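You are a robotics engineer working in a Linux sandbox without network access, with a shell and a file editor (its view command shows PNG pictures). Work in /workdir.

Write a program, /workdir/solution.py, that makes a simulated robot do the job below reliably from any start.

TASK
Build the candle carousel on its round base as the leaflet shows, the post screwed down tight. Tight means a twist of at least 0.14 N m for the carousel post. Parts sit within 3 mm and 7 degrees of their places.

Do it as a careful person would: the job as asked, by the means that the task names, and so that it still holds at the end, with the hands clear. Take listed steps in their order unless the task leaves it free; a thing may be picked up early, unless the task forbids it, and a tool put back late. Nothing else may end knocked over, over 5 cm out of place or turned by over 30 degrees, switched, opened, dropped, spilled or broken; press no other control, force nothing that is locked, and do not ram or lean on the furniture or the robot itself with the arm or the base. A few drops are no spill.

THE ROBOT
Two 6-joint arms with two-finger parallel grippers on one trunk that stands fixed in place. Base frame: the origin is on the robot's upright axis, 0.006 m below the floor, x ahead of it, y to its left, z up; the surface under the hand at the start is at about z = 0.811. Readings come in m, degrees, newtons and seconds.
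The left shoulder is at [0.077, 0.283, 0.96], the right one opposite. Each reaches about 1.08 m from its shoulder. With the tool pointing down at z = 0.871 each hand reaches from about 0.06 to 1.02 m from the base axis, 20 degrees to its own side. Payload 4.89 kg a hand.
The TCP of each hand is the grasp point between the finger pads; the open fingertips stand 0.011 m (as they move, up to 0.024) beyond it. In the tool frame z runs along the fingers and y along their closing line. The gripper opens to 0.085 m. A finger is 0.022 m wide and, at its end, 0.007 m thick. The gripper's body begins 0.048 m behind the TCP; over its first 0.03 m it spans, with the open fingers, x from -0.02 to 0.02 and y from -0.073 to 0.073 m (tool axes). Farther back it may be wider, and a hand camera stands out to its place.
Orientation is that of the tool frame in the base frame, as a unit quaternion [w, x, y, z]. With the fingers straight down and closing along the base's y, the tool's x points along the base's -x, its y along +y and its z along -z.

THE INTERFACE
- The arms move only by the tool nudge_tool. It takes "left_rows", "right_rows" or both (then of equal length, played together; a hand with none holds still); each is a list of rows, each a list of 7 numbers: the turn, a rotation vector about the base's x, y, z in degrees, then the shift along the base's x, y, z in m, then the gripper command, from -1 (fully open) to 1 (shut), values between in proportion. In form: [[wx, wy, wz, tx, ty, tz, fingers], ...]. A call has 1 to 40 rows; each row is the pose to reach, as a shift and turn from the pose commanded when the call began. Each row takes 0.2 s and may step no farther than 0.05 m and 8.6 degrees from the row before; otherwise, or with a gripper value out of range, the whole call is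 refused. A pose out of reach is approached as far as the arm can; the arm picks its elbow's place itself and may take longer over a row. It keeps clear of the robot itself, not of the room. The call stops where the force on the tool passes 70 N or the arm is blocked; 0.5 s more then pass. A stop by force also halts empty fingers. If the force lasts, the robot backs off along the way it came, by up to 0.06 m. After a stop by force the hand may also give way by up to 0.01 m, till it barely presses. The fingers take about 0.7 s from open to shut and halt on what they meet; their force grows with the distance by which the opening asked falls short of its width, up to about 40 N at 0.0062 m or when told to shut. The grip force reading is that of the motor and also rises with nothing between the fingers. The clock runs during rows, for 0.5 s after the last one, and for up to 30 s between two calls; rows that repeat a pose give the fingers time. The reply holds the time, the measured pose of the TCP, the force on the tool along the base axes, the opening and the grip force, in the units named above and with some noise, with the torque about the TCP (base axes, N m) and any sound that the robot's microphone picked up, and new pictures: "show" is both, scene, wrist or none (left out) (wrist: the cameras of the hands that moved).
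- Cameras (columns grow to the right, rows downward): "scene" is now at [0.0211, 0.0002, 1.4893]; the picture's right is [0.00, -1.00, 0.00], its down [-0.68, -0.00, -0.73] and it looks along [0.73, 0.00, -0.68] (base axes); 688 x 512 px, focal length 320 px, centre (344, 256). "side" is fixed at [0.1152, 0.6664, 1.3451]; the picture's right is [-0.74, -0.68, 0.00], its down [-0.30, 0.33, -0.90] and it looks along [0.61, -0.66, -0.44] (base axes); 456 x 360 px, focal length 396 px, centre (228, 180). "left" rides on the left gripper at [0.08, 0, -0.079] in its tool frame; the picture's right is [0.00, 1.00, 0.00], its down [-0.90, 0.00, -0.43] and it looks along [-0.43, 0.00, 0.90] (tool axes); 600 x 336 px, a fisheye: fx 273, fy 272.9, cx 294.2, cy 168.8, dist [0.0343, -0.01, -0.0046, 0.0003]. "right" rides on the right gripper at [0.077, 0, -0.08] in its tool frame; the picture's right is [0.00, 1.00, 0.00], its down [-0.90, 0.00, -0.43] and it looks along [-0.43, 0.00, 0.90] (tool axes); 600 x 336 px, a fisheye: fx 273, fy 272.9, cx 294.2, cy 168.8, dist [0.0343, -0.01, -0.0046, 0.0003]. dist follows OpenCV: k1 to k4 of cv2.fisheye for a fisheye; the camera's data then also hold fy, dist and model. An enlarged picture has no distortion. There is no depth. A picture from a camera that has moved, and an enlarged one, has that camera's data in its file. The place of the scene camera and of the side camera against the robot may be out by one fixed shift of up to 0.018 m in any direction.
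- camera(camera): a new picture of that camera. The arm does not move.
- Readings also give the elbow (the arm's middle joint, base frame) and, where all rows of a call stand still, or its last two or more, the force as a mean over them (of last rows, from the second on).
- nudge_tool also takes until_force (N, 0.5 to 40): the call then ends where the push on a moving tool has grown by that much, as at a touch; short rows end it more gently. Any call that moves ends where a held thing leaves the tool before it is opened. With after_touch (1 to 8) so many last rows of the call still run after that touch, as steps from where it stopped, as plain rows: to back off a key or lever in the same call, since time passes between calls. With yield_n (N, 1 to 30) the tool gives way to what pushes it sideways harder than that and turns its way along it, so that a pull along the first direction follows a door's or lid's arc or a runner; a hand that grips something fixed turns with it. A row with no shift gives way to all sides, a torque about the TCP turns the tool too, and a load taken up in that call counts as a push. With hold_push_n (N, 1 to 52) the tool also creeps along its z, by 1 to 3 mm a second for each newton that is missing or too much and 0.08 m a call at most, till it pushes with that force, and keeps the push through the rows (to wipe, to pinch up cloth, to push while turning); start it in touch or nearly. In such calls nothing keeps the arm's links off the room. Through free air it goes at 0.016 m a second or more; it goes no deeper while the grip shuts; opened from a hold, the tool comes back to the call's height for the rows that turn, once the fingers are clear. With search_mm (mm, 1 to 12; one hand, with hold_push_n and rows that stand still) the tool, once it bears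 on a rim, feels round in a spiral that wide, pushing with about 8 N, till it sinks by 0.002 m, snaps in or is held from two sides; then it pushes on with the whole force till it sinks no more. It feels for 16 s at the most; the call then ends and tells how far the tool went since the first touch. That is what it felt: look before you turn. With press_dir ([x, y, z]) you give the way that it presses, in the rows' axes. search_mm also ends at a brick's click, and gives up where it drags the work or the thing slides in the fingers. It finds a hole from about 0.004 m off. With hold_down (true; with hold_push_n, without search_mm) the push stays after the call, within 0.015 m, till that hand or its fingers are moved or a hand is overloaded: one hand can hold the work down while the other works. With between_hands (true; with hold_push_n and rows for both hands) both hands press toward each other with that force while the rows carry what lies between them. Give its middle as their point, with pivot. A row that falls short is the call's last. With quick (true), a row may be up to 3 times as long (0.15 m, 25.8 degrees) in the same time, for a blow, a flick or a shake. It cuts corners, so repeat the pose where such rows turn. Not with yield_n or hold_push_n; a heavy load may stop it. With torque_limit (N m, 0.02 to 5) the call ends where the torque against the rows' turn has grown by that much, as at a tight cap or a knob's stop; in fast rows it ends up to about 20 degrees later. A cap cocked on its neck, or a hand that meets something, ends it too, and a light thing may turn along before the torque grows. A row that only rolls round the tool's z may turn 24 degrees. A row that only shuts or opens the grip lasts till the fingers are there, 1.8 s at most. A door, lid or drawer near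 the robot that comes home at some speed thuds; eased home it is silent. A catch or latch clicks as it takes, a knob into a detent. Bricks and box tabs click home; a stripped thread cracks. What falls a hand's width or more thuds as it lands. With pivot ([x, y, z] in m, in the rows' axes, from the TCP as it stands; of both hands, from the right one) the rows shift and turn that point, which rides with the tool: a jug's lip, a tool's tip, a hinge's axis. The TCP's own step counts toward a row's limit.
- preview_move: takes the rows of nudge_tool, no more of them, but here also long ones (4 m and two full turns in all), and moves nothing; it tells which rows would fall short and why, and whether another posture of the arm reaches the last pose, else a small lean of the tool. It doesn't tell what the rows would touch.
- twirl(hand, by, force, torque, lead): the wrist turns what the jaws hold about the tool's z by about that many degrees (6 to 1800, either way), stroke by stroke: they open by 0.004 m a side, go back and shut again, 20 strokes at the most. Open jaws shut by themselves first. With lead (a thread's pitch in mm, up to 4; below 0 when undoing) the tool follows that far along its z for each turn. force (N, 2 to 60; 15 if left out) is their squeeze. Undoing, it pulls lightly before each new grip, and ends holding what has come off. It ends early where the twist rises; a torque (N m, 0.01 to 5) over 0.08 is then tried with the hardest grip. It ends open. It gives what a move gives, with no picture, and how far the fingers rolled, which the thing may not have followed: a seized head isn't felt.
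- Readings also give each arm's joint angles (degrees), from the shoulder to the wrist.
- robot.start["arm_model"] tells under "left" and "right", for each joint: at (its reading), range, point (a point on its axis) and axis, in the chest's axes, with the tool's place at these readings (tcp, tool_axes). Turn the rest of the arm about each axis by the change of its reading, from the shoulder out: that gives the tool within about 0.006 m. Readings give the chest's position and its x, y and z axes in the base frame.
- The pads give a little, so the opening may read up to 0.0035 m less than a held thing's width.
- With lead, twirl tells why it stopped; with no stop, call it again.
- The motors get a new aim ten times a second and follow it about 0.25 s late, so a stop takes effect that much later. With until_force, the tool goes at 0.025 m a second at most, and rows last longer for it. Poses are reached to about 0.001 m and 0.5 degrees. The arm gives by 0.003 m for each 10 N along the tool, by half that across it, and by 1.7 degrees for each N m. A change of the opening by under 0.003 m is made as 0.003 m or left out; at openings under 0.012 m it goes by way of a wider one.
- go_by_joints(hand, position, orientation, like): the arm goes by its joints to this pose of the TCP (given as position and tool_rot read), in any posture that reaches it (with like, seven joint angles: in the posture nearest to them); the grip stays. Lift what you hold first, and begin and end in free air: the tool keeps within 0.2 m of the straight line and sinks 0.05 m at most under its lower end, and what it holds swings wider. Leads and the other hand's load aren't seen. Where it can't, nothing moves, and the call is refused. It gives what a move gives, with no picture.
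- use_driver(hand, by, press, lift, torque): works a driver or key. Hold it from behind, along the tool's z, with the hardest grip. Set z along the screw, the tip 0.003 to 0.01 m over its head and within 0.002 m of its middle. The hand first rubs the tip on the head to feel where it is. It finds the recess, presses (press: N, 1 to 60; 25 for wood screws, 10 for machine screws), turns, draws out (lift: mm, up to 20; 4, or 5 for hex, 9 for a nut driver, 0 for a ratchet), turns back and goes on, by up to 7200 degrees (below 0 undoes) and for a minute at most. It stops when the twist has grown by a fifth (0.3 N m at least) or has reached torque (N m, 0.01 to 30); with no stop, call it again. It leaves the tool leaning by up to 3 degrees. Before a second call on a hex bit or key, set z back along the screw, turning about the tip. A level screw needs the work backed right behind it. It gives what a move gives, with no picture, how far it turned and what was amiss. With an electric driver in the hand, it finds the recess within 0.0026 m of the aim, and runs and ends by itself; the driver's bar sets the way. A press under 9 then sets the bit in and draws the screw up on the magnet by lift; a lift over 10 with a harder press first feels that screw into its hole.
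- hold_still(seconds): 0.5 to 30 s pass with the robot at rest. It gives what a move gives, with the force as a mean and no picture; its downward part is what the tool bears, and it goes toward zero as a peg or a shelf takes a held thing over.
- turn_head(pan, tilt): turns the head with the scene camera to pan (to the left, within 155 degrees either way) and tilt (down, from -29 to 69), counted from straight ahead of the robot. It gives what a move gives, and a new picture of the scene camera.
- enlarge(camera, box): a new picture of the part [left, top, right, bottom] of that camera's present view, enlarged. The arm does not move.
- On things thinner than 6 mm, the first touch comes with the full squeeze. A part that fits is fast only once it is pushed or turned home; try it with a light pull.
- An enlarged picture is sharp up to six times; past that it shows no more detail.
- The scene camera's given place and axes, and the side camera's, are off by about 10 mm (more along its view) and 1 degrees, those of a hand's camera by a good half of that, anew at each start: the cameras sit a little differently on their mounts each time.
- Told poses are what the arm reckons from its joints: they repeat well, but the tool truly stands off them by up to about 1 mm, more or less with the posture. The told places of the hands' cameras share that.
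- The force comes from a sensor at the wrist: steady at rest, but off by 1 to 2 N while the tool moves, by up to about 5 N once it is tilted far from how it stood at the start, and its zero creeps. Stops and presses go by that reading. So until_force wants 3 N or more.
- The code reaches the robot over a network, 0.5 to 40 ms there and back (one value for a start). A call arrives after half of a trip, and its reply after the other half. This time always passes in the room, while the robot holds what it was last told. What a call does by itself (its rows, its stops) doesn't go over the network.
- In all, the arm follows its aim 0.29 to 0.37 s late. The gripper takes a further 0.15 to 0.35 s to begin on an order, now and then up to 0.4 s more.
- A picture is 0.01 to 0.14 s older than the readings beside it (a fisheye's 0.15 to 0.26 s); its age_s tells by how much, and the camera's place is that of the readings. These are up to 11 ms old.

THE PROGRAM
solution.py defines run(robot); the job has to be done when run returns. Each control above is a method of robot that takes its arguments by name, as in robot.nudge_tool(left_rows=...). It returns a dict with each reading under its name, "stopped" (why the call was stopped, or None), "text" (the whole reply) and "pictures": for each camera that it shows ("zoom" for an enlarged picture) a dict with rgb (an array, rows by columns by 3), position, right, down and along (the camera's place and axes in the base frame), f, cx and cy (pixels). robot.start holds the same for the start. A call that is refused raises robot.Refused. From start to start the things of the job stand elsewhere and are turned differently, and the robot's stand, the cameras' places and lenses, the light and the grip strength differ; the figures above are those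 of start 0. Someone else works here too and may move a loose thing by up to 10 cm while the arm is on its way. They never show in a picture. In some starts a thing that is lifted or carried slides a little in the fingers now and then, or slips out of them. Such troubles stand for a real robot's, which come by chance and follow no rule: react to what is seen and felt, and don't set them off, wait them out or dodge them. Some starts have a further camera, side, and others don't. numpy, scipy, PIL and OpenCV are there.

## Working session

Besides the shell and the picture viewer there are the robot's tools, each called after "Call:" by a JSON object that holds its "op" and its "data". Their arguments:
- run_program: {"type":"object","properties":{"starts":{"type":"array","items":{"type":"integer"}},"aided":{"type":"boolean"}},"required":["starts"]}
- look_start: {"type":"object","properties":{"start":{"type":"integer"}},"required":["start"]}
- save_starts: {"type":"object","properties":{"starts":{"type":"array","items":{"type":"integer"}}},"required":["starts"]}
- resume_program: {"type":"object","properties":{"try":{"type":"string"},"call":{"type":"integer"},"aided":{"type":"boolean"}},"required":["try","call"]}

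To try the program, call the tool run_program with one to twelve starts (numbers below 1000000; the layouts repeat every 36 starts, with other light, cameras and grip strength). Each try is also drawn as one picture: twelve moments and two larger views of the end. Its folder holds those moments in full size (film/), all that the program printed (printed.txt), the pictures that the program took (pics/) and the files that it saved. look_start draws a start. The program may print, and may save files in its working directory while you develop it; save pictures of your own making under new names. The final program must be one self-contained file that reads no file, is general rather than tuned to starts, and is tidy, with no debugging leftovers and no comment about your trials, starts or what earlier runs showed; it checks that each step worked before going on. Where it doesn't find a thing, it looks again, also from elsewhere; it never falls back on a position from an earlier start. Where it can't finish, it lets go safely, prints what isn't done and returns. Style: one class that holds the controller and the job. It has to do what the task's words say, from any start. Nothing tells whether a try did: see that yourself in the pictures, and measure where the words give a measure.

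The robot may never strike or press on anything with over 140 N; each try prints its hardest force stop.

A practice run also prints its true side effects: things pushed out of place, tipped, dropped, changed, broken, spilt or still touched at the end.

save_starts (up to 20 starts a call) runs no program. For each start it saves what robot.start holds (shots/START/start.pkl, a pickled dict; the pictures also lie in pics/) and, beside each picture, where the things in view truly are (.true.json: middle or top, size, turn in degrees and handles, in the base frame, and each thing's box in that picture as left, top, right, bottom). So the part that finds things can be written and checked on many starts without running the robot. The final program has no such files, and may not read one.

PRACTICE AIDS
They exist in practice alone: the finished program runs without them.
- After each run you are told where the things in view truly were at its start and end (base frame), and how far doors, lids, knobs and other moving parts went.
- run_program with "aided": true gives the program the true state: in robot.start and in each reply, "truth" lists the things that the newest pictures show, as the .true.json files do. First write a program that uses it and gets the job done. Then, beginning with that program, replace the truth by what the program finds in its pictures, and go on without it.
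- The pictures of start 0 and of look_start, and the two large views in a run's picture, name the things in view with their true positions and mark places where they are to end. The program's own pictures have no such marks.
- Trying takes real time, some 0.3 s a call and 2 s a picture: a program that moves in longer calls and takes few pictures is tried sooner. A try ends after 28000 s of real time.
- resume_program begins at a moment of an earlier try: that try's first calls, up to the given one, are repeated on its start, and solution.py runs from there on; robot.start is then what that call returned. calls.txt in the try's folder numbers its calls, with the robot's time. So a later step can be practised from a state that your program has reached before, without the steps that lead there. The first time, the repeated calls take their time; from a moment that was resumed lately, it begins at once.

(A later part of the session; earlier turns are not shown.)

Call:
{"op": "run_program", "data": {"starts": [70,71,57,51,53,54,56,58,59,63,67,37]}}

```text
start 70: the program ran to its end; ended at 976 s after 562 calls; force stops 0; side effects: none; picture: runs/039_start70/film.png
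truly, at the start (base frame, m): carousel base middle [0.659, -0.018, 0.822], turned -94.0 degrees; carousel platform middle [0.622, -0.365, 0.812], turned 120.0 degrees; toy fir tree middle [0.829, 0.208, 0.831], turned -123.0 degrees; toy fir tree middle [0.824, 0.132, 0.831], turned 175.0 degrees; toy fir tree middle [0.76, 0.376, 0.833], turned 115.0 degrees; carousel sleeve middle [0.897, 0.138, 0.856], turned -94.0 degrees; carousel fan wheel middle [0.638, -0.21, 0.821], turned -94.0 degrees; short red candle middle [0.913, 0.337, 0.845], turned -94.0 degrees; short red candle middle [0.909, 0.287, 0.845], turned -94.0 degrees; short red candle middle [0.905, 0.238, 0.845], turned -94.0 degrees; short red candle middle [0.901, 0.188, 0.845], turned -94.0 degrees; carousel post middle [0.853, 0.346, 0.894], turned -81.0 degrees; slow waltzes record middle [0.701, 0.394, 0.802], turned 10.0 degrees; harbor songs record middle [0.697, 0.19, 0.802], turned 26.0 degrees; tonearm needle middle [0.695, 0.584, 0.906], slid to 0.0001 (shut 0.0, open 0.012); record player volume knob middle [0.625, 0.606, 0.837], turned to 0.0 degrees (shut 0.0, open 200.0)
truly, at the end (base frame, m): carousel base middle [0.661, -0.021, 0.822], turned -102.0 degrees; carousel platform middle [0.661, -0.022, 0.866], turned 166.0 degrees; toy fir tree middle [0.631, -0.031, 0.891], turned -126.0 degrees; toy fir tree middle [0.683, -0.043, 0.891], turned -71.0 degrees; toy fir tree middle [0.668, 0.008, 0.891], turned 30.0 degrees; carousel sleeve middle [0.661, -0.021, 0.926], turned -116.0 degrees; carousel fan wheel middle [0.661, -0.021, 1.014], turned -66.0 degrees; short red candle middle [0.697, -0.077, 0.863], turned -26.0 degrees; short red candle middle [0.624, 0.036, 0.863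], turned -135.0 degrees; short red candle middle [0.604, -0.058, 0.863], turned -88.0 degrees; short red candle middle [0.717, 0.016, 0.863], turned 133.0 degrees; carousel post middle [0.661, -0.021, 0.918], turned -107.0 degrees; tonearm needle middle [0.695, 0.584, 0.906], slid to 0.0001 (shut 0.0, open 0.012)
truly, parts that move: tonearm needle slides from 0 (shut) to 12 (open) mm: 0.1 at the start, 0.1 to 0.1 on the way, 0.1 at the end; record player volume knob turns from 0 (shut) to 200 (open) degrees: 0 at the start, 0 to 0 on the way, 0 at the end; sideboard top right drawer slides from 0 (shut) to 290 (open) mm: 0 at the start, 0 to 0 on the way, 0 at the end; tonearm turns from 0 (shut) to 39 (open) degrees: 0 at the start, 0 to 0 on the way, 0 at the end; desk phone zero key slides from 0 (shut) to 2 (open) mm: -0 at the start, -0 to -0 on the way, -0 at the end; desk phone nine key slides from 0 (shut) to 2 (open) mm: -0 at the start, -0 to -0 on the way, -0 at the end; sideboard top left drawer slides from 0 (shut) to 290 (open) mm: 0 at the start, 0 to 0 on the way, 0 at the end
Trouble: the tree cannot be seated as it is held.
The carousel is built.
12 built; troubles 1

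start 71: the program ran to its end; ended at 943 s after 529 calls; force stops 0; side effects: none; picture: runs/039_start71/film.png
truly, at the start (base frame, m): carousel base middle [0.631, -0.031, 0.832], turned -87.0 degrees; carousel platform middle [0.643, -0.363, 0.822], turned 103.0 degrees; toy fir tree middle [0.783, 0.196, 0.841], turned -50.0 degrees; toy fir tree middle [0.728, 0.307, 0.841], turned 91.0 degrees; toy fir tree middle [0.605, 0.158, 0.843], turned -14.0 degrees; carousel sleeve middle [0.853, 0.102, 0.866], turned -85.0 degrees; carousel fan wheel middle [0.613, -0.22, 0.831], turned -85.0 degrees; short red candle middle [0.836, 0.302, 0.855], turned -85.0 degrees; short red candle middle [0.84, 0.252, 0.855], turned -85.0 degrees; short red candle middle [0.845, 0.202, 0.855], turned -85.0 degrees; short red candle middle [0.849, 0.152, 0.855], turned -85.0 degrees; carousel post middle [0.794, 0.359, 0.904], turned -109.0 degrees; slow waltzes record middle [0.603, 0.382, 0.812], turned 5.0 degrees; tonearm needle middle [0.557, 0.572, 0.916], slid to 0.0001 (shut 0.0, open 0.012); tonearm middle [0.7, 0.582, 0.923], turned to 0.0 degrees (shut 0.0, open 39.0); harbor songs record middle [0.62, 0.183, 0.812], turned 35.0 degrees
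truly, at the end (base frame, m): carousel base middle [0.627, -0.041, 0.832], turned -108.0 degrees; carousel platform middle [0.627, -0.041, 0.877], turned 144.0 degrees; toy fir tree middle [0.645, -0.016, 0.902], turned -147.0 degrees; toy fir tree middle [0.595, -0.038, 0.902], turned 83.0 degrees; toy fir tree middle [0.639, -0.07, 0.902], turned 40.0 degrees; carousel sleeve middle [0.627, -0.042, 0.937], turned -72.0 degrees; carousel fan wheel middle [0.628, -0.042, 1.025], turned -72.0 degrees; short red candle middle [0.687, -0.01, 0.873], turned 166.0 degrees; short red candle middle [0.567, -0.072, 0.873], turned -59.0 degrees; short red candle middle [0.596, 0.019, 0.873], turned -107.0 degrees; short red candle middle [0.657, -0.101, 0.873], turned -14.0 degrees; carousel post middle [0.627, -0.041, 0.928], turned -168.0 degrees; tonearm needle middle [0.557, 0.572, 0.916], slid to 0.0001 (shut 0.0, open 0.012); record player volume knob middle [0.485, 0.583, 0.847], turned to 0.0 degrees (shut 0.0, open 200.0); record player speed switch middle [0.482, 0.663, 0.844], turned to -0.0 degrees (shut 0.0, open 50.0); tonearm middle [0.7, 0.582, 0.923], turned to 0.0 degrees (shut 0.0, open 39.0)
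truly, parts that move: tonearm needle slides from 0 (shut) to 12 (open) mm: 0.1 at the start, 0.1 to 0.1 on the way, 0.1 at the end; tonearm turns from 0 (shut) to 39 (open) degrees: 0 at the start, 0 to 0 on the way, 0 at the end; record player volume knob turns from 0 (shut) to 200 (open) degrees: 0 at the start, 0 to 0 on the way, 0 at the end; record player speed switch turns from 0 (shut) to 50 (open) degrees: -0 at the start, -0 to -0 on the way, -0 at the end; sideboard top right drawer slides from 0 (shut) to 290 (open) mm: 0 at the start, 0 to 0 on the way, 0 at the end; desk phone zero key slides from 0 (shut) to 2 (open) mm: -0 at the start, -0 to -0 on the way, -0 at the end; sideboard top left drawer slides from 0 (shut) to 290 (open) mm: 0 at the start, 0 to 0 on the way, 0 at the end
Trouble: the tree slipped out of the fingers.
The carousel is built.
12 built; troubles 1

start 57: the program ran to its end; ended at 898 s after 513 calls; force stops 0; side effects: none; picture: runs/039_start57/film.png
truly, at the start (base frame, m): carousel base middle [0.553, 0.109, 0.827], turned -77.0 degrees; carousel platform middle [0.605, -0.252, 0.818], turned 2.0 degrees; toy fir tree middle [0.705, 0.251, 0.837], turned -50.0 degrees; toy fir tree middle [0.529, 0.241, 0.839], turned -42.0 degrees; toy fir tree middle [0.695, 0.32, 0.837], turned 123.0 degrees; carousel sleeve middle [0.788, 0.28, 0.862], turned -72.0 degrees; carousel fan wheel middle [0.584, -0.089, 0.827], turned -152.0 degrees; short red candle middle [0.727, 0.471, 0.851], turned -72.0 degrees; short red candle middle [0.743, 0.423, 0.851], turned -72.0 degrees; short red candle middle [0.758, 0.375, 0.851], turned -72.0 degrees; short red candle middle [0.773, 0.328, 0.851],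 turned -72.0 degrees; carousel post middle [0.668, 0.531, 0.899], turned -101.0 degrees; harbor songs record middle [0.528, 0.319, 0.808], turned 43.0 degrees; slow waltzes record middle [0.483, 0.514, 0.808], turned 13.0 degrees; candle block middle [0.758, 0.375, 0.819], turned -72.0 degrees; candle carousel leaflet middle [0.788, -0.003, 0.94], turned -78.0 degrees
truly, at the end (base frame, m): carousel base middle [0.553, 0.109, 0.827], turned -89.0 degrees; carousel platform middle [0.553, 0.108, 0.872], turned 26.0 degrees; toy fir tree middle [0.522, 0.111, 0.897], turned -39.0 degrees; toy fir tree middle [0.567, 0.08, 0.897], turned 41.0 degrees; toy fir tree middle [0.571, 0.135, 0.897], turned 37.0 degrees; carousel sleeve middle [0.553, 0.109, 0.932], turned -59.0 degrees; carousel fan wheel middle [0.553, 0.108, 1.02], turned -136.0 degrees; short red candle middle [0.602, 0.062, 0.869], turned 107.0 degrees; short red candle middle [0.599, 0.158, 0.869], turned 180.0 degrees; short red candle middle [0.506, 0.06, 0.869], turned -54.0 degrees; short red candle middle [0.504, 0.155, 0.869], turned -110.0 degrees; carousel post middle [0.553, 0.109, 0.924], turned -144.0 degrees; tonearm needle middle [0.41, 0.695, 0.912], slid to 0.0001 (shut 0.0, open 0.012); slow waltzes record middle [0.483, 0.514, 0.808], turned 13.0 degrees; tonearm middle [0.551, 0.726, 0.918], turned to 0.0 degrees (shut 0.0, open 39.0); harbor songs record middle [0.528, 0.319, 0.808], turned 43.0 degrees
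truly, parts that move: tonearm needle slides from 0 (shut) to 12 (open) mm: 0.1 at the start, 0.1 to 0.1 on the way, 0.1 at the end; tonearm turns from 0 (shut) to 39 (open) degrees: 0 at the start, 0 to 0 on the way, 0 at the end; sideboard top right drawer slides from 0 (shut) to 290 (open) mm: 0 at the start, 0 to 0 on the way, 0 at the end; desk phone zero key slides from 0 (shut) to 2 (open) mm: -0 at the start, -0 to -0 on the way, -0 at the end; desk phone nine key slides from 0 (shut) to 2 (open) mm: -0 at the start, -0 to -0 on the way, -0 at the end; sideboard top left drawer slides from 0 (shut) to 290 (open) mm: 0 at the start, 0 to 0 on the way, 0 at the end
The carousel is built.
12 built; troubles 0

start 51: the program ran to its end; ended at 970 s after 547 calls; force stops 0; side effects: none; picture: runs/039_start51/film.png
truly, at the start (base frame, m): carousel base middle [0.613, -0.03, 0.817], turned -96.0 degrees; carousel platform middle [0.553, -0.4, 0.808], turned 94.0 degrees; toy fir tree middle [0.588, 0.12, 0.829], turned 133.0 degrees; toy fir tree middle [0.858, 0.322, 0.827], turned 83.0 degrees; toy fir tree middle [0.71, 0.186, 0.829], turned -16.0 degrees; carousel sleeve middle [0.818, 0.066, 0.852], turned -96.0 degrees; carousel fan wheel middle [0.566, -0.235, 0.817], turned -1.0 degrees; short red candle middle [0.84, 0.265, 0.841], turned -96.0 degrees; short red candle middle [0.834, 0.215, 0.841], turned -96.0 degrees; short red candle middle [0.829, 0.165, 0.841], turned -96.0 degrees; short red candle middle [0.824, 0.116, 0.841], turned -96.0 degrees; carousel post middle [0.915, 0.268, 0.889], turned -128.0 degrees; candle carousel leaflet middle [0.799, -0.197, 0.93], turned -96.0 degrees; harbor songs record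 middle [0.659, 0.176, 0.798], turned 24.0 degrees; slow waltzes record middle [0.681, 0.374, 0.798], turned -6.0 degrees; handset middle [0.673, -0.537, 0.863], turned -97.0 degrees
truly, at the end (base frame, m): carousel base middle [0.613, -0.03, 0.817], turned -126.0 degrees; carousel platform middle [0.613, -0.03, 0.862], turned -175.0 degrees; toy fir tree middle [0.61, 0.001, 0.887], turned -149.0 degrees; toy fir tree middle [0.641, -0.043, 0.887], turned -56.0 degrees; toy fir tree middle [0.587, -0.048, 0.887], turned 1.0 degrees; carousel sleeve middle [0.612, -0.029, 0.922], turned -70.0 degrees; carousel fan wheel middle [0.613, -0.03, 1.01], turned 16.0 degrees; short red candle middle [0.623, -0.097, 0.859], turned -4.0 degrees; short red candle middle [0.679, -0.019, 0.859], turned -174.0 degrees; short red candle middle [0.546, -0.04, 0.859], turned -100.0 degrees; short red candle middle [0.601, 0.037, 0.859], turned -132.0 degrees; carousel post middle [0.612, -0.03, 0.913], turned -172.0 degrees; tonearm needle middle [0.673, 0.569, 0.902], slid to 0.0001 (shut 0.0, open 0.012); handset middle [0.673, -0.537, 0.863], turned -97.0 degrees; record player volume knob middle [0.604, 0.594, 0.833], turned to 0.0 degrees (shut 0.0, open 200.0)
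truly, parts that move: tonearm needle slides from 0 (shut) to 12 (open) mm: 0.1 at the start, 0.1 to 0.1 on the way, 0.1 at the end; record player volume knob turns from 0 (shut) to 200 (open) degrees: 0 at the start, 0 to 0 on the way, 0 at the end; sideboard top right drawer slides from 0 (shut) to 290 (open) mm: 0 at the start, 0 to 0 on the way, 0 at the end; tonearm turns from 0 (shut) to 39 (open) degrees: 0 at the start, 0 to 0 on the way, 0 at the end; desk phone zero key slides from 0 (shut) to 2 (open) mm: -0 at the start, -0 to -0 on the way, -0 at the end; desk phone nine key slides from 0 (shut) to 2 (open) mm: -0 at the start, -0 to -0 on the way, -0 at the end; sideboard top left drawer slides from 0 (shut) to 290 (open) mm: 0 at the start, 0 to 0 on the way, 0 at the end
Trouble: the tree cannot be seated as it is held.
The carousel is built.
12 built; troubles 1

start 53: the program ran to its end; ended at 911 s after 508 calls; force stops 0; side effects: none; picture: runs/039_start53/film.png
truly, at the start (base frame, m): carousel base middle [0.55, 0.168, 0.826], turned -104.0 degrees; carousel platform middle [0.589, -0.254, 0.815], turned -71.0 degrees; toy fir tree middle [0.76, 0.358, 0.834], turned 64.0 degrees; toy fir tree middle [0.753, 0.299, 0.834], turned -118.0 degrees; toy fir tree middle [0.638, 0.425, 0.835], turned 29.0 degrees; carousel sleeve middle [0.827, 0.176, 0.859], turned -86.0 degrees; carousel fan wheel middle [0.54, -0.085, 0.824], turned -176.0 degrees; short red candle middle [0.814, 0.376, 0.848], turned -86.0 degrees; short red candle middle [0.817, 0.326, 0.848], turned -86.0 degrees; short red candle middle [0.821, 0.276, 0.848], turned -86.0 degrees; short red candle middle [0.824, 0.226, 0.848], turned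 -86.0 degrees; carousel post middle [0.753, 0.452, 0.896], turned -84.0 degrees; slow waltzes record middle [0.573, 0.49, 0.805], turned -2.0 degrees; tonearm needle middle [0.549, 0.656, 0.909], slid to 0.0001 (shut 0.0, open 0.012); tonearm middle [0.693, 0.656, 0.915], turned to 0.0 degrees (shut 0.0, open 39.0); harbor songs record middle [0.583, 0.264, 0.805], turned 30.0 degrees
truly, at the end (base frame, m): carousel base middle [0.547, 0.169, 0.826], turned -112.0 degrees; carousel platform middle [0.546, 0.168, 0.871], turned -92.0 degrees; toy fir tree middle [0.56, 0.14, 0.895], turned 180.0 degrees; toy fir tree middle [0.563, 0.194, 0.896], turned 150.0 degrees; toy fir tree middle [0.514, 0.169, 0.895], turned 63.0 degrees; carousel sleeve middle [0.545, 0.167, 0.931], turned -56.0 degrees; carousel fan wheel middle [0.545, 0.165, 1.019], turned -161.0 degrees; short red candle middle [0.573, 0.106, 0.867], turned 31.0 degrees; short red candle middle [0.608, 0.196, 0.868], turned 165.0 degrees; short red candle middle [0.484, 0.141, 0.867], turned -66.0 degrees; short red candle middle [0.519, 0.229, 0.868], turned -119.0 degrees; carousel post middle [0.546, 0.167, 0.922], turned -124.0 degrees; tonearm needle middle [0.549, 0.656, 0.909], slid to 0.0001 (shut 0.0, open 0.012); record player volume knob middle [0.478, 0.673, 0.84], turned to 0.0 degrees (shut 0.0, open 200.0); handset middle [0.682, -0.441, 0.87], turned -90.0 degrees; slow waltzes record middle [0.573, 0.49, 0.805], turned -2.0 degrees
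truly, parts that move: tonearm needle slides from 0 (shut) to 12 (open) mm: 0.1 at the start, 0.1 to 0.1 on the way, 0.1 at the end; tonearm turns from 0 (shut) to 39 (open) degrees: 0 at the start, 0 to 0 on the way, 0 at the end; record player volume knob turns from 0 (shut) to 200 (open) degrees: 0 at the start, 0 to 0 on the way, 0 at the end; sideboard top right drawer slides from 0 (shut) to 290 (open) mm: 0 at the start, 0 to 0 on the way, 0 at the end; sideboard top left drawer slides from 0 (shut) to 290 (open) mm: 0 at the start, 0 to 0 on the way, 0 at the end; desk phone zero key slides from 0 (shut) to 2 (open) mm: -0 at the start, -0 to -0 on the way, -0 at the end; desk phone nine key slides from 0 (shut) to 2 (open) mm: -0 at the start, -0 to -0 on the way, -0 at the end
The carousel is built.
12 built; troubles 0

start 54: the program ran to its end; ended at 913 s after 525 calls; force stops 0; side effects: none; picture: runs/039_start54/film.png
truly, at the start (base frame, m): carousel base middle [0.548, 0.08, 0.818], turned 166.0 degrees; carousel platform middle [0.569, -0.283, 0.809], turned 80.0 degrees; toy fir tree middle [0.561, 0.289, 0.83], turned 47.0 degrees; toy fir tree middle [0.565, 0.244, 0.83], turned -90.0 degrees; toy fir tree middle [0.753, 0.326, 0.828], turned 0.0 degrees; carousel sleeve middle [0.84, 0.194, 0.853], turned -89.0 degrees; carousel fan wheel middle [0.564, -0.134, 0.818], turned -88.0 degrees; short red candle middle [0.837, 0.394, 0.842], turned -89.0 degrees; short red candle middle [0.838, 0.344, 0.842], turned -89.0 degrees; short red candle middle [0.838, 0.294, 0.842], turned -89.0 degrees; short red candle middle [0.839, 0.244, 0.842], turned -89.0 degrees; carousel post middle [0.777, 0.44, 0.89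], turned -94.0 degrees; harbor songs record middle [0.592, 0.278, 0.799], turned 29.0 degrees; candle carousel leaflet middle [0.769, -0.14, 0.93], turned -93.0 degrees; slow waltzes record middle [0.596, 0.478, 0.799], turned -1.0 degrees; tonearm needle middle [0.57, 0.671, 0.902], slid to 0.0001 (shut 0.0, open 0.012)
truly, at the end (base frame, m): carousel base middle [0.547, 0.087, 0.818], turned 149.0 degrees; carousel platform middle [0.547, 0.087, 0.863], turned 71.0 degrees; toy fir tree middle [0.576, 0.077, 0.888], turned 45.0 degrees; toy fir tree middle [0.541, 0.118, 0.888], turned -137.0 degrees; toy fir tree middle [0.523, 0.067, 0.888], turned 34.0 degrees; carousel sleeve middle [0.547, 0.087, 0.923], turned -100.0 degrees; carousel fan wheel middle [0.547, 0.086, 1.011], turned -62.0 degrees; short red candle middle [0.53, 0.152, 0.86], turned -142.0 degrees; short red candle middle [0.481, 0.07, 0.86], turned -137.0 degrees; short red candle middle [0.613, 0.103, 0.86], turned 145.0 degrees; short red candle middle [0.563, 0.021, 0.86], turned -39.0 degrees; carousel post middle [0.547, 0.087, 0.914], turned -149.0 degrees; tonearm needle middle [0.57, 0.671, 0.902], slid to 0.0001 (shut 0.0, open 0.012); handset middle [0.671, -0.43, 0.863], turned -92.0 degrees; desk phone zero key middle [0.633, -0.528, 0.836], slid to -0.0 (shut 0.0, open 0.002); slow waltzes record middle [0.596, 0.478, 0.799], turned -1.0 degrees
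truly, parts that move: tonearm needle slides from 0 (shut) to 12 (open) mm: 0.1 at the start, 0.1 to 0.1 on the way, 0.1 at the end; record player volume knob turns from 0 (shut) to 200 (open) degrees: 0 at the start, 0 to 0 on the way, 0 at the end; desk phone zero key slides from 0 (shut) to 2 (open) mm: -0 at the start, -0 to -0 on the way, -0 at the end; sideboard top right drawer slides from 0 (shut) to 290 (open) mm: 0 at the start, 0 to 0 on the way, 0 at the end; tonearm turns from 0 (shut) to 39 (open) degrees: 0 at the start, 0 to 0 on the way, 0 at the end; desk phone nine key slides from 0 (shut) to 2 (open) mm: -0 at the start, -0 to -0 on the way, -0 at the end; sideboard top left drawer slides from 0 (shut) to 290 (open) mm: 0 at the start, 0 to 0 on the way, 0 at the end
The carousel is built.
12 built; troubles 0

start 56: the program ran to its end; ended at 964 s after 541 calls; force stops 0; side effects: none; picture: runs/039_start56/film.png
truly, at the start (base frame, m): carousel base middle [0.566, 0.196, 0.831], turned 51.0 degrees; carousel platform middle [0.659, -0.195, 0.822], turned -91.0 degrees; toy fir tree middle [0.74, 0.386, 0.841], turned 169.0 degrees; toy fir tree middle [0.715, 0.479, 0.841], turned 87.0 degrees; toy fir tree middle [0.537, 0.564, 0.843], turned -161.0 degrees; carousel sleeve middle [0.825, 0.325, 0.866], turned -76.0 degrees; carousel fan wheel middle [0.634, -0.025, 0.831], turned -74.0 degrees; short red candle middle [0.775, 0.518, 0.855], turned -76.0 degrees; short red candle middle [0.788, 0.47, 0.855], turned -76.0 degrees; short red candle middle [0.8, 0.422, 0.855], turned -76.0 degrees; short red candle middle [0.813, 0.373, 0.855], turned -76.0 degrees; carousel post middle [0.654, 0.567, 0.903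], turned -67.0 degrees; slow waltzes record middle [0.493, 0.597, 0.812], turned 9.0 degrees; tonearm needle middle [0.461, 0.756, 0.915], slid to 0.0001 (shut 0.0, open 0.012); tonearm middle [0.602, 0.788, 0.922], turned to 0.0 degrees (shut 0.0, open 39.0); harbor songs record middle [0.582, 0.381, 0.812], turned 43.0 degrees
truly, at the end (base frame, m): carousel base middle [0.564, 0.195, 0.831], turned 45.0 degrees; carousel platform middle [0.563, 0.195, 0.876], turned -42.0 degrees; toy fir tree middle [0.554, 0.224, 0.901], turned 113.0 degrees; toy fir tree middle [0.543, 0.172, 0.901], turned 100.0 degrees; toy fir tree middle [0.594, 0.189, 0.901], turned 119.0 degrees; carousel sleeve middle [0.564, 0.195, 0.936], turned -41.0 degrees; carousel fan wheel middle [0.564, 0.196, 1.024], turned -52.0 degrees; short red candle middle [0.563, 0.129, 0.873], turned -14.0 degrees; short red candle middle [0.631, 0.196, 0.873], turned -100.0 degrees; short red candle middle [0.563, 0.263, 0.873], turned -142.0 degrees; short red candle middle [0.496, 0.196, 0.873], turned -101.0 degrees; carousel post middle [0.564, 0.195, 0.927], turned -107.0 degrees; tonearm needle middle [0.461, 0.756, 0.915], slid to 0.0001 (shut 0.0, open 0.012); slow waltzes record middle [0.493, 0.597, 0.812], turned 9.0 degrees; harbor songs record middle [0.582, 0.381, 0.812], turned 43.0 degrees
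truly, parts that move: tonearm needle slides from 0 (shut) to 12 (open) mm: 0.1 at the start, 0.1 to 0.1 on the way, 0.1 at the end; tonearm turns from 0 (shut) to 39 (open) degrees: 0 at the start, 0 to 0 on the way, 0 at the end; record player volume knob turns from 0 (shut) to 200 (open) degrees: 0 at the start, 0 to 0 on the way, 0 at the end; sideboard top right drawer slides from 0 (shut) to 290 (open) mm: 0 at the start, 0 to 0 on the way, 0 at the end; sideboard top left drawer slides from 0 (shut) to 290 (open) mm: 0 at the start, 0 to 0 on the way, 0 at the end; desk phone zero key slides from 0 (shut) to 2 (open) mm: -0 at the start, -0 to -0 on the way, -0 at the end; desk phone nine key slides from 0 (shut) to 2 (open) mm: -0 at the start, -0 to -0 on the way, -0 at the end
The carousel is built.
12 built; troubles 0

start 58: the program ran to its end; ended at 884 s after 475 calls; force stops 0; side effects: none; picture: runs/039_start58/film.png
truly, at the start (base frame, m): carousel base middle [0.646, -0.068, 0.826], turned -100.0 degrees; carousel platform middle [0.569, -0.43, 0.816], turned 24.0 degrees; toy fir tree middle [0.743, 0.192, 0.837], turned 91.0 degrees; toy fir tree middle [0.858, 0.126, 0.835], turned -92.0 degrees; toy fir tree middle [0.753, 0.051, 0.835], turned -90.0 degrees; carousel sleeve middle [0.901, 0.049, 0.86], turned -98.0 degrees; carousel fan wheel middle [0.622, -0.261, 0.825], turned -104.0 degrees; short red candle middle [0.929, 0.248, 0.849], turned -98.0 degrees; short red candle middle [0.922, 0.198, 0.849], turned -98.0 degrees; short red candle middle [0.915, 0.149, 0.849], turned -98.0 degrees; short red candle middle [0.908, 0.099, 0.849], turned -98.0 degrees; carousel post middle [0.875, 0.284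, 0.898], turned -86.0 degrees; candle carousel leaflet middle [0.837, -0.26, 0.938], turned -96.0 degrees; harbor songs record middle [0.695, 0.154, 0.806], turned 24.0 degrees; handset middle [0.701, -0.564, 0.871], turned -97.0 degrees; slow waltzes record middle [0.715, 0.347, 0.806], turned -7.0 degrees
truly, at the end (base frame, m): carousel base middle [0.646, -0.071, 0.826], turned -113.0 degrees; carousel platform middle [0.646, -0.071, 0.87], turned 103.0 degrees; toy fir tree middle [0.676, -0.064, 0.895], turned -32.0 degrees; toy fir tree middle [0.625, -0.048, 0.895], turned -117.0 degrees; toy fir tree middle [0.637, -0.1, 0.895], turned -14.0 degrees; carousel sleeve middle [0.646, -0.071, 0.93], turned -86.0 degrees; carousel fan wheel middle [0.646, -0.071, 1.018], turned -95.0 degrees; short red candle middle [0.709, -0.046, 0.867], turned 175.0 degrees; short red candle middle [0.583, -0.096, 0.867], turned -91.0 degrees; short red candle middle [0.621, -0.008, 0.867], turned -136.0 degrees; short red candle middle [0.671, -0.134, 0.867], turned -34.0 degrees; carousel post middle [0.646, -0.071, 0.922], turned -123.0 degrees; tonearm needle middle [0.708, 0.542, 0.91], slid to 0.0001 (shut 0.0, open 0.012); record player volume knob middle [0.639, 0.568, 0.841], turned to 0.0 degrees (shut 0.0, open 200.0)
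truly, parts that move: sideboard top right drawer slides from 0 (shut) to 290 (open) mm: 0 at the start, 0 to 0 on the way, 0 at the end; tonearm needle slides from 0 (shut) to 12 (open) mm: 0.1 at the start, 0.1 to 0.1 on the way, 0.1 at the end; record player volume knob turns from 0 (shut) to 200 (open) degrees: 0 at the start, 0 to 0 on the way, 0 at the end; tonearm turns from 0 (shut) to 39 (open) degrees: 0 at the start, 0 to 0 on the way, 0 at the end; desk phone zero key slides from 0 (shut) to 2 (open) mm: -0 at the start, -0 to -0 on the way, -0 at the end; desk phone nine key slides from 0 (shut) to 2 (open) mm: -0 at the start, -0 to -0 on the way, -0 at the end; sideboard top left drawer slides from 0 (shut) to 290 (open) mm: 0 at the start, 0 to 0 on the way, 0 at the end
The carousel is built.
12 built; troubles 0

start 59: the program ran to its end; ended at 904 s after 509 calls; force stops 0; side effects: none; picture: runs/039_start59/film.png
truly, at the start (base frame, m): carousel base middle [0.559, -0.064, 0.828], turned -107.0 degrees; carousel platform middle [0.51, -0.419, 0.818], turned -80.0 degrees; toy fir tree middle [0.644, 0.078, 0.839], turned 28.0 degrees; toy fir tree middle [0.722, 0.04, 0.837], turned -60.0 degrees; toy fir tree middle [0.724, 0.268, 0.839], turned -160.0 degrees; carousel sleeve middle [0.793, 0.005, 0.862], turned -101.0 degrees; carousel fan wheel middle [0.518, -0.252, 0.827], turned -106.0 degrees; short red candle middle [0.831, 0.202, 0.851], turned -101.0 degrees; short red candle middle [0.821, 0.153, 0.851], turned -101.0 degrees; short red candle middle [0.812, 0.103, 0.851], turned -101.0 degrees; short red candle middle [0.803, 0.054, 0.851], turned -101.0 degrees; carousel post middle [0.865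, 0.287, 0.9], turned -124.0 degrees; candle carousel leaflet middle [0.736, -0.264, 0.94], turned -102.0 degrees; slow waltzes record middle [0.687, 0.333, 0.808], turned -18.0 degrees; harbor songs record middle [0.627, 0.144, 0.808], turned 18.0 degrees; tonearm needle middle [0.681, 0.534, 0.912], slid to 0.0001 (shut 0.0, open 0.012)
truly, at the end (base frame, m): carousel base middle [0.561, -0.068, 0.828], turned -114.0 degrees; carousel platform middle [0.561, -0.068, 0.872], turned -29.0 degrees; toy fir tree middle [0.591, -0.068, 0.897], turned -108.0 degrees; toy fir tree middle [0.546, -0.095, 0.897], turned 17.0 degrees; toy fir tree middle [0.545, -0.042, 0.897], turned 164.0 degrees; carousel sleeve middle [0.561, -0.068, 0.932], turned -70.0 degrees; carousel fan wheel middle [0.561, -0.068, 1.02], turned -87.0 degrees; short red candle middle [0.585, -0.131, 0.869], turned 9.0 degrees; short red candle middle [0.624, -0.043, 0.869], turned -179.0 degrees; short red candle middle [0.499, -0.091, 0.869], turned -100.0 degrees; short red candle middle [0.536, -0.005, 0.869], turned -132.0 degrees; carousel post middle [0.561, -0.068, 0.924], turned -163.0 degrees; handset middle [0.568, -0.566, 0.873], turned -103.0 degrees; tonearm needle middle [0.681, 0.534, 0.912], slid to 0.0001 (shut 0.0, open 0.012); desk phone zero key middle [0.512, -0.655, 0.845], slid to -0.0 (shut 0.0, open 0.002); record player volume knob middle [0.615, 0.566, 0.843], turned to 0.0 degrees (shut 0.0, open 200.0)
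truly, parts that move: tonearm needle slides from 0 (shut) to 12 (open) mm: 0.1 at the start, 0.1 to 0.1 on the way, 0.1 at the end; record player volume knob turns from 0 (shut) to 200 (open) degrees: 0 at the start, 0 to 0 on the way, 0 at the end; desk phone zero key slides from 0 (shut) to 2 (open) mm: -0 at the start, -0 to -0 on the way, -0 at the end; sideboard top right drawer slides from 0 (shut) to 290 (open) mm: 0 at the start, 0 to 0 on the way, 0 at the end; tonearm turns from 0 (shut) to 39 (open) degrees: 0 at the start, 0 to 0 on the way, 0 at the end; desk phone nine key slides from 0 (shut) to 2 (open) mm: -0 at the start, -0 to -0 on the way, -0 at the end; sideboard top left drawer slides from 0 (shut) to 290 (open) mm: 0 at the start, 0 to 0 on the way, 0 at the end
The carousel is built.
12 built; troubles 0

start 63: the program ran to its end; ended at 910 s after 511 calls; force stops 0; side effects: none; picture: runs/039_start63/film.png
truly, at the start (base frame, m): carousel base middle [0.54, 0.208, 0.819], turned 88.0 degrees; carousel platform middle [0.66, -0.254, 0.807], turned 60.0 degrees; toy fir tree middle [0.617, 0.469, 0.826], turned 116.0 degrees; toy fir tree middle [0.671, 0.09, 0.826], turned 55.0 degrees; toy fir tree middle [0.53, 0.357, 0.829], turned -179.0 degrees; carousel sleeve middle [0.809, 0.267, 0.851], turned -68.0 degrees; carousel fan wheel middle [0.572, -0.059, 0.816], turned -96.0 degrees; short red candle middle [0.736, 0.453, 0.84], turned -68.0 degrees; short red candle middle [0.754, 0.406, 0.84], turned -68.0 degrees; short red candle middle [0.773, 0.36, 0.84], turned -68.0 degrees; short red candle middle [0.791, 0.313, 0.84], turned -68.0 degrees; carousel post middle [0.652, 0.532, 0.889],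 turned -51.0 degrees; harbor songs record middle [0.561, 0.302, 0.798], turned 43.0 degrees; slow waltzes record middle [0.509, 0.523, 0.797], turned 14.0 degrees; tonearm needle middle [0.434, 0.703, 0.901], slid to 0.0001 (shut 0.0, open 0.012); tonearm middle [0.575, 0.736, 0.908], turned to 0.0 degrees (shut 0.0, open 39.0)
truly, at the end (base frame, m): carousel base middle [0.538, 0.209, 0.819], turned 82.0 degrees; carousel platform middle [0.538, 0.208, 0.863], turned 75.0 degrees; toy fir tree middle [0.53, 0.237, 0.889], turned 31.0 degrees; toy fir tree middle [0.568, 0.199, 0.888], turned 157.0 degrees; toy fir tree middle [0.516, 0.186, 0.888], turned -168.0 degrees; carousel sleeve middle [0.538, 0.207, 0.923], turned -50.0 degrees; carousel fan wheel middle [0.537, 0.206, 1.011], turned -76.0 degrees; short red candle middle [0.579, 0.155, 0.859], turned 40.0 degrees; short red candle middle [0.592, 0.249, 0.861], turned -175.0 degrees; short red candle middle [0.483, 0.168, 0.859], turned -56.0 degrees; short red candle middle [0.497, 0.262, 0.861], turned -69.0 degrees; carousel post middle [0.537, 0.207, 0.915], turned -97.0 degrees; tonearm needle middle [0.434, 0.703, 0.901], slid to 0.0001 (shut 0.0, open 0.012); slow waltzes record middle [0.509, 0.523, 0.797], turned 14.0 degrees; tonearm middle [0.575, 0.736, 0.908], turned to 0.0 degrees (shut 0.0, open 39.0); record player volume knob middle [0.361, 0.704, 0.832], turned to 0.0 degrees (shut 0.0, open 200.0)
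truly, parts that move: tonearm needle slides from 0 (shut) to 12 (open) mm: 0.1 at the start, 0.1 to 0.1 on the way, 0.1 at the end; tonearm turns from 0 (shut) to 39 (open) degrees: 0 at the start, 0 to 0 on the way, 0 at the end; record player volume knob turns from 0 (shut) to 200 (open) degrees: 0 at the start, 0 to 0 on the way, 0 at the end; sideboard top right drawer slides from 0 (shut) to 290 (open) mm: 0 at the start, 0 to 0 on the way, 0 at the end; sideboard top left drawer slides from 0 (shut) to 290 (open) mm: 0 at the start, 0 to 0 on the way, 0 at the end; desk phone zero key slides from 0 (shut) to 2 (open) mm: -0 at the start, -0 to -0 on the way, -0 at the end; desk phone nine key slides from 0 (shut) to 2 (open) mm: -0 at the start, -0 to -0 on the way, -0 at the end
The carousel is built.
12 built; troubles 0

start 67: the program ran to its end; ended at 868 s after 492 calls; force stops 0; side effects: none; picture: runs/039_start67/film.png
truly, at the start (base frame, m): carousel base middle [0.586, 0.132, 0.834], turned -73.0 degrees; carousel platform middle [0.634, -0.215, 0.824], turned 25.0 degrees; toy fir tree middle [0.563, 0.404, 0.845], turned 133.0 degrees; toy fir tree middle [0.596, 0.313, 0.845], turned -72.0 degrees; toy fir tree middle [0.672, 0.475, 0.843], turned -8.0 degrees; carousel sleeve middle [0.769, 0.314, 0.868], turned -76.0 degrees; carousel fan wheel middle [0.626, -0.056, 0.833], turned -67.0 degrees; short red candle middle [0.722, 0.509, 0.857], turned -76.0 degrees; short red candle middle [0.734, 0.46, 0.857], turned -76.0 degrees; short red candle middle [0.745, 0.411, 0.857], turned -76.0 degrees; short red candle middle [0.757, 0.363, 0.857], turned -76.0 degrees; carousel post middle [0.657, 0.537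, 0.906], turned -67.0 degrees; harbor songs record middle [0.548, 0.343, 0.814], turned 44.0 degrees; candle carousel leaflet middle [0.842, -0.026, 0.946], turned -78.0 degrees; slow waltzes record middle [0.5, 0.537, 0.814], turned 14.0 degrees; candle block middle [0.745, 0.411, 0.825], turned -76.0 degrees
truly, at the end (base frame, m): carousel base middle [0.584, 0.133, 0.834], turned -87.0 degrees; carousel platform middle [0.584, 0.133, 0.879], turned 9.0 degrees; toy fir tree middle [0.608, 0.153, 0.904], turned 15.0 degrees; toy fir tree middle [0.589, 0.103, 0.904], turned -1.0 degrees; toy fir tree middle [0.555, 0.145, 0.904], turned -41.0 degrees; carousel sleeve middle [0.584, 0.133, 0.939], turned -97.0 degrees; carousel fan wheel middle [0.583, 0.133, 1.027], turned -44.0 degrees; short red candle middle [0.633, 0.087, 0.875], turned 28.0 degrees; short red candle middle [0.629, 0.183, 0.875], turned -167.0 degrees; short red candle middle [0.538, 0.083, 0.875], turned -55.0 degrees; short red candle middle [0.534, 0.179, 0.875], turned -119.0 degrees; carousel post middle [0.584, 0.133, 0.93], turned -127.0 degrees; tonearm needle middle [0.424, 0.717, 0.918], slid to 0.0001 (shut 0.0, open 0.012); slow waltzes record middle [0.5, 0.537, 0.814], turned 14.0 degrees; harbor songs record middle [0.548, 0.343, 0.814], turned 44.0 degrees; tonearm middle [0.564, 0.751, 0.925], turned to 0.0 degrees (shut 0.0, open 39.0)
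truly, parts that move: tonearm needle slides from 0 (shut) to 12 (open) mm: 0.1 at the start, 0.1 to 0.1 on the way, 0.1 at the end; tonearm turns from 0 (shut) to 39 (open) degrees: 0 at the start, 0 to 0 on the way, 0 at the end; sideboard top right drawer slides from 0 (shut) to 290 (open) mm: 0 at the start, 0 to 0 on the way, 0 at the end; desk phone zero key slides from 0 (shut) to 2 (open) mm: -0 at the start, -0 to -0 on the way, -0 at the end; desk phone nine key slides from 0 (shut) to 2 (open) mm: -0 at the start, -0 to -0 on the way, -0 at the end; sideboard top left drawer slides from 0 (shut) to 290 (open) mm: 0 at the start, 0 to 0 on the way, 0 at the end
The carousel is built.
12 built; troubles 0

start 37: the program ran to its end; ended at 893 s after 497 calls; force stops 0; side effects: none; picture: runs/039_start37/film.png
truly, at the start (base frame, m): carousel base middle [0.62, 0.036, 0.823], turned -107.0 degrees; carousel platform middle [0.628, -0.358, 0.813], turned 106.0 degrees; toy fir tree middle [0.835, 0.143, 0.832], turned -24.0 degrees; toy fir tree middle [0.661, 0.371, 0.834], turned -45.0 degrees; toy fir tree middle [0.652, 0.187, 0.834], turned -84.0 degrees; carousel sleeve middle [0.848, 0.211, 0.857], turned -88.0 degrees; carousel fan wheel middle [0.659, -0.188, 0.822], turned -103.0 degrees; short red candle middle [0.842, 0.411, 0.846], turned -88.0 degrees; short red candle middle [0.844, 0.361, 0.846], turned -88.0 degrees; short red candle middle [0.845, 0.311, 0.846], turned -88.0 degrees; short red candle middle [0.846, 0.261, 0.846], turned -88.0 degrees; carousel post middle [0.76, 0.38, 0.895], turned -91.0 degrees; candle carousel leaflet middle [0.866, -0.122, 0.935], turned -84.0 degrees; harbor songs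 record middle [0.639, 0.218, 0.803], turned 35.0 degrees; slow waltzes record middle [0.615, 0.41, 0.803], turned 0.0 degrees; tonearm needle middle [0.572, 0.606, 0.907], slid to 0.0001 (shut 0.0, open 0.012)
truly, at the end (base frame, m): carousel base middle [0.621, 0.038, 0.823], turned -114.0 degrees; carousel platform middle [0.621, 0.039, 0.867], turned -175.0 degrees; toy fir tree middle [0.649, 0.026, 0.892], turned -121.0 degrees; toy fir tree middle [0.619, 0.07, 0.892], turned -136.0 degrees; toy fir tree middle [0.596, 0.021, 0.892], turned -74.0 degrees; carousel sleeve middle [0.621, 0.038, 0.927], turned -108.0 degrees; carousel fan wheel middle [0.621, 0.039, 1.015], turned -87.0 degrees; short red candle middle [0.597, 0.102, 0.864], turned -135.0 degrees; short red candle middle [0.558, 0.015, 0.864], turned -115.0 degrees; short red candle middle [0.684, 0.062, 0.864], turned 146.0 degrees; short red candle middle [0.644, -0.024, 0.864], turned -45.0 degrees; carousel post middle [0.621, 0.038, 0.919], turned -120.0 degrees; tonearm needle middle [0.572, 0.606, 0.907], slid to 0.0001 (shut 0.0, open 0.012); record player volume knob middle [0.5, 0.617, 0.838], turned to 0.0 degrees (shut 0.0, open 200.0)
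truly, parts that move: tonearm needle slides from 0 (shut) to 12 (open) mm: 0.1 at the start, 0.1 to 0.1 on the way, 0.1 at the end; record player volume knob turns from 0 (shut) to 200 (open) degrees: 0 at the start, 0 to 0 on the way, 0 at the end; sideboard top right drawer slides from 0 (shut) to 290 (open) mm: 0 at the start, 0 to 0 on the way, 0 at the end; tonearm turns from 0 (shut) to 39 (open) degrees: 0 at the start, 0 to 0 on the way, 0 at the end; desk phone zero key slides from 0 (shut) to 2 (open) mm: -0 at the start, -0 to -0 on the way, -0 at the end; desk phone nine key slides from 0 (shut) to 2 (open) mm: -0 at the start, -0 to -0 on the way, -0 at the end; sideboard top left drawer slides from 0 (shut) to 290 (open) mm: 0 at the start, 0 to 0 on the way, 0 at the end
The carousel is built.
12 built; troubles 0
```

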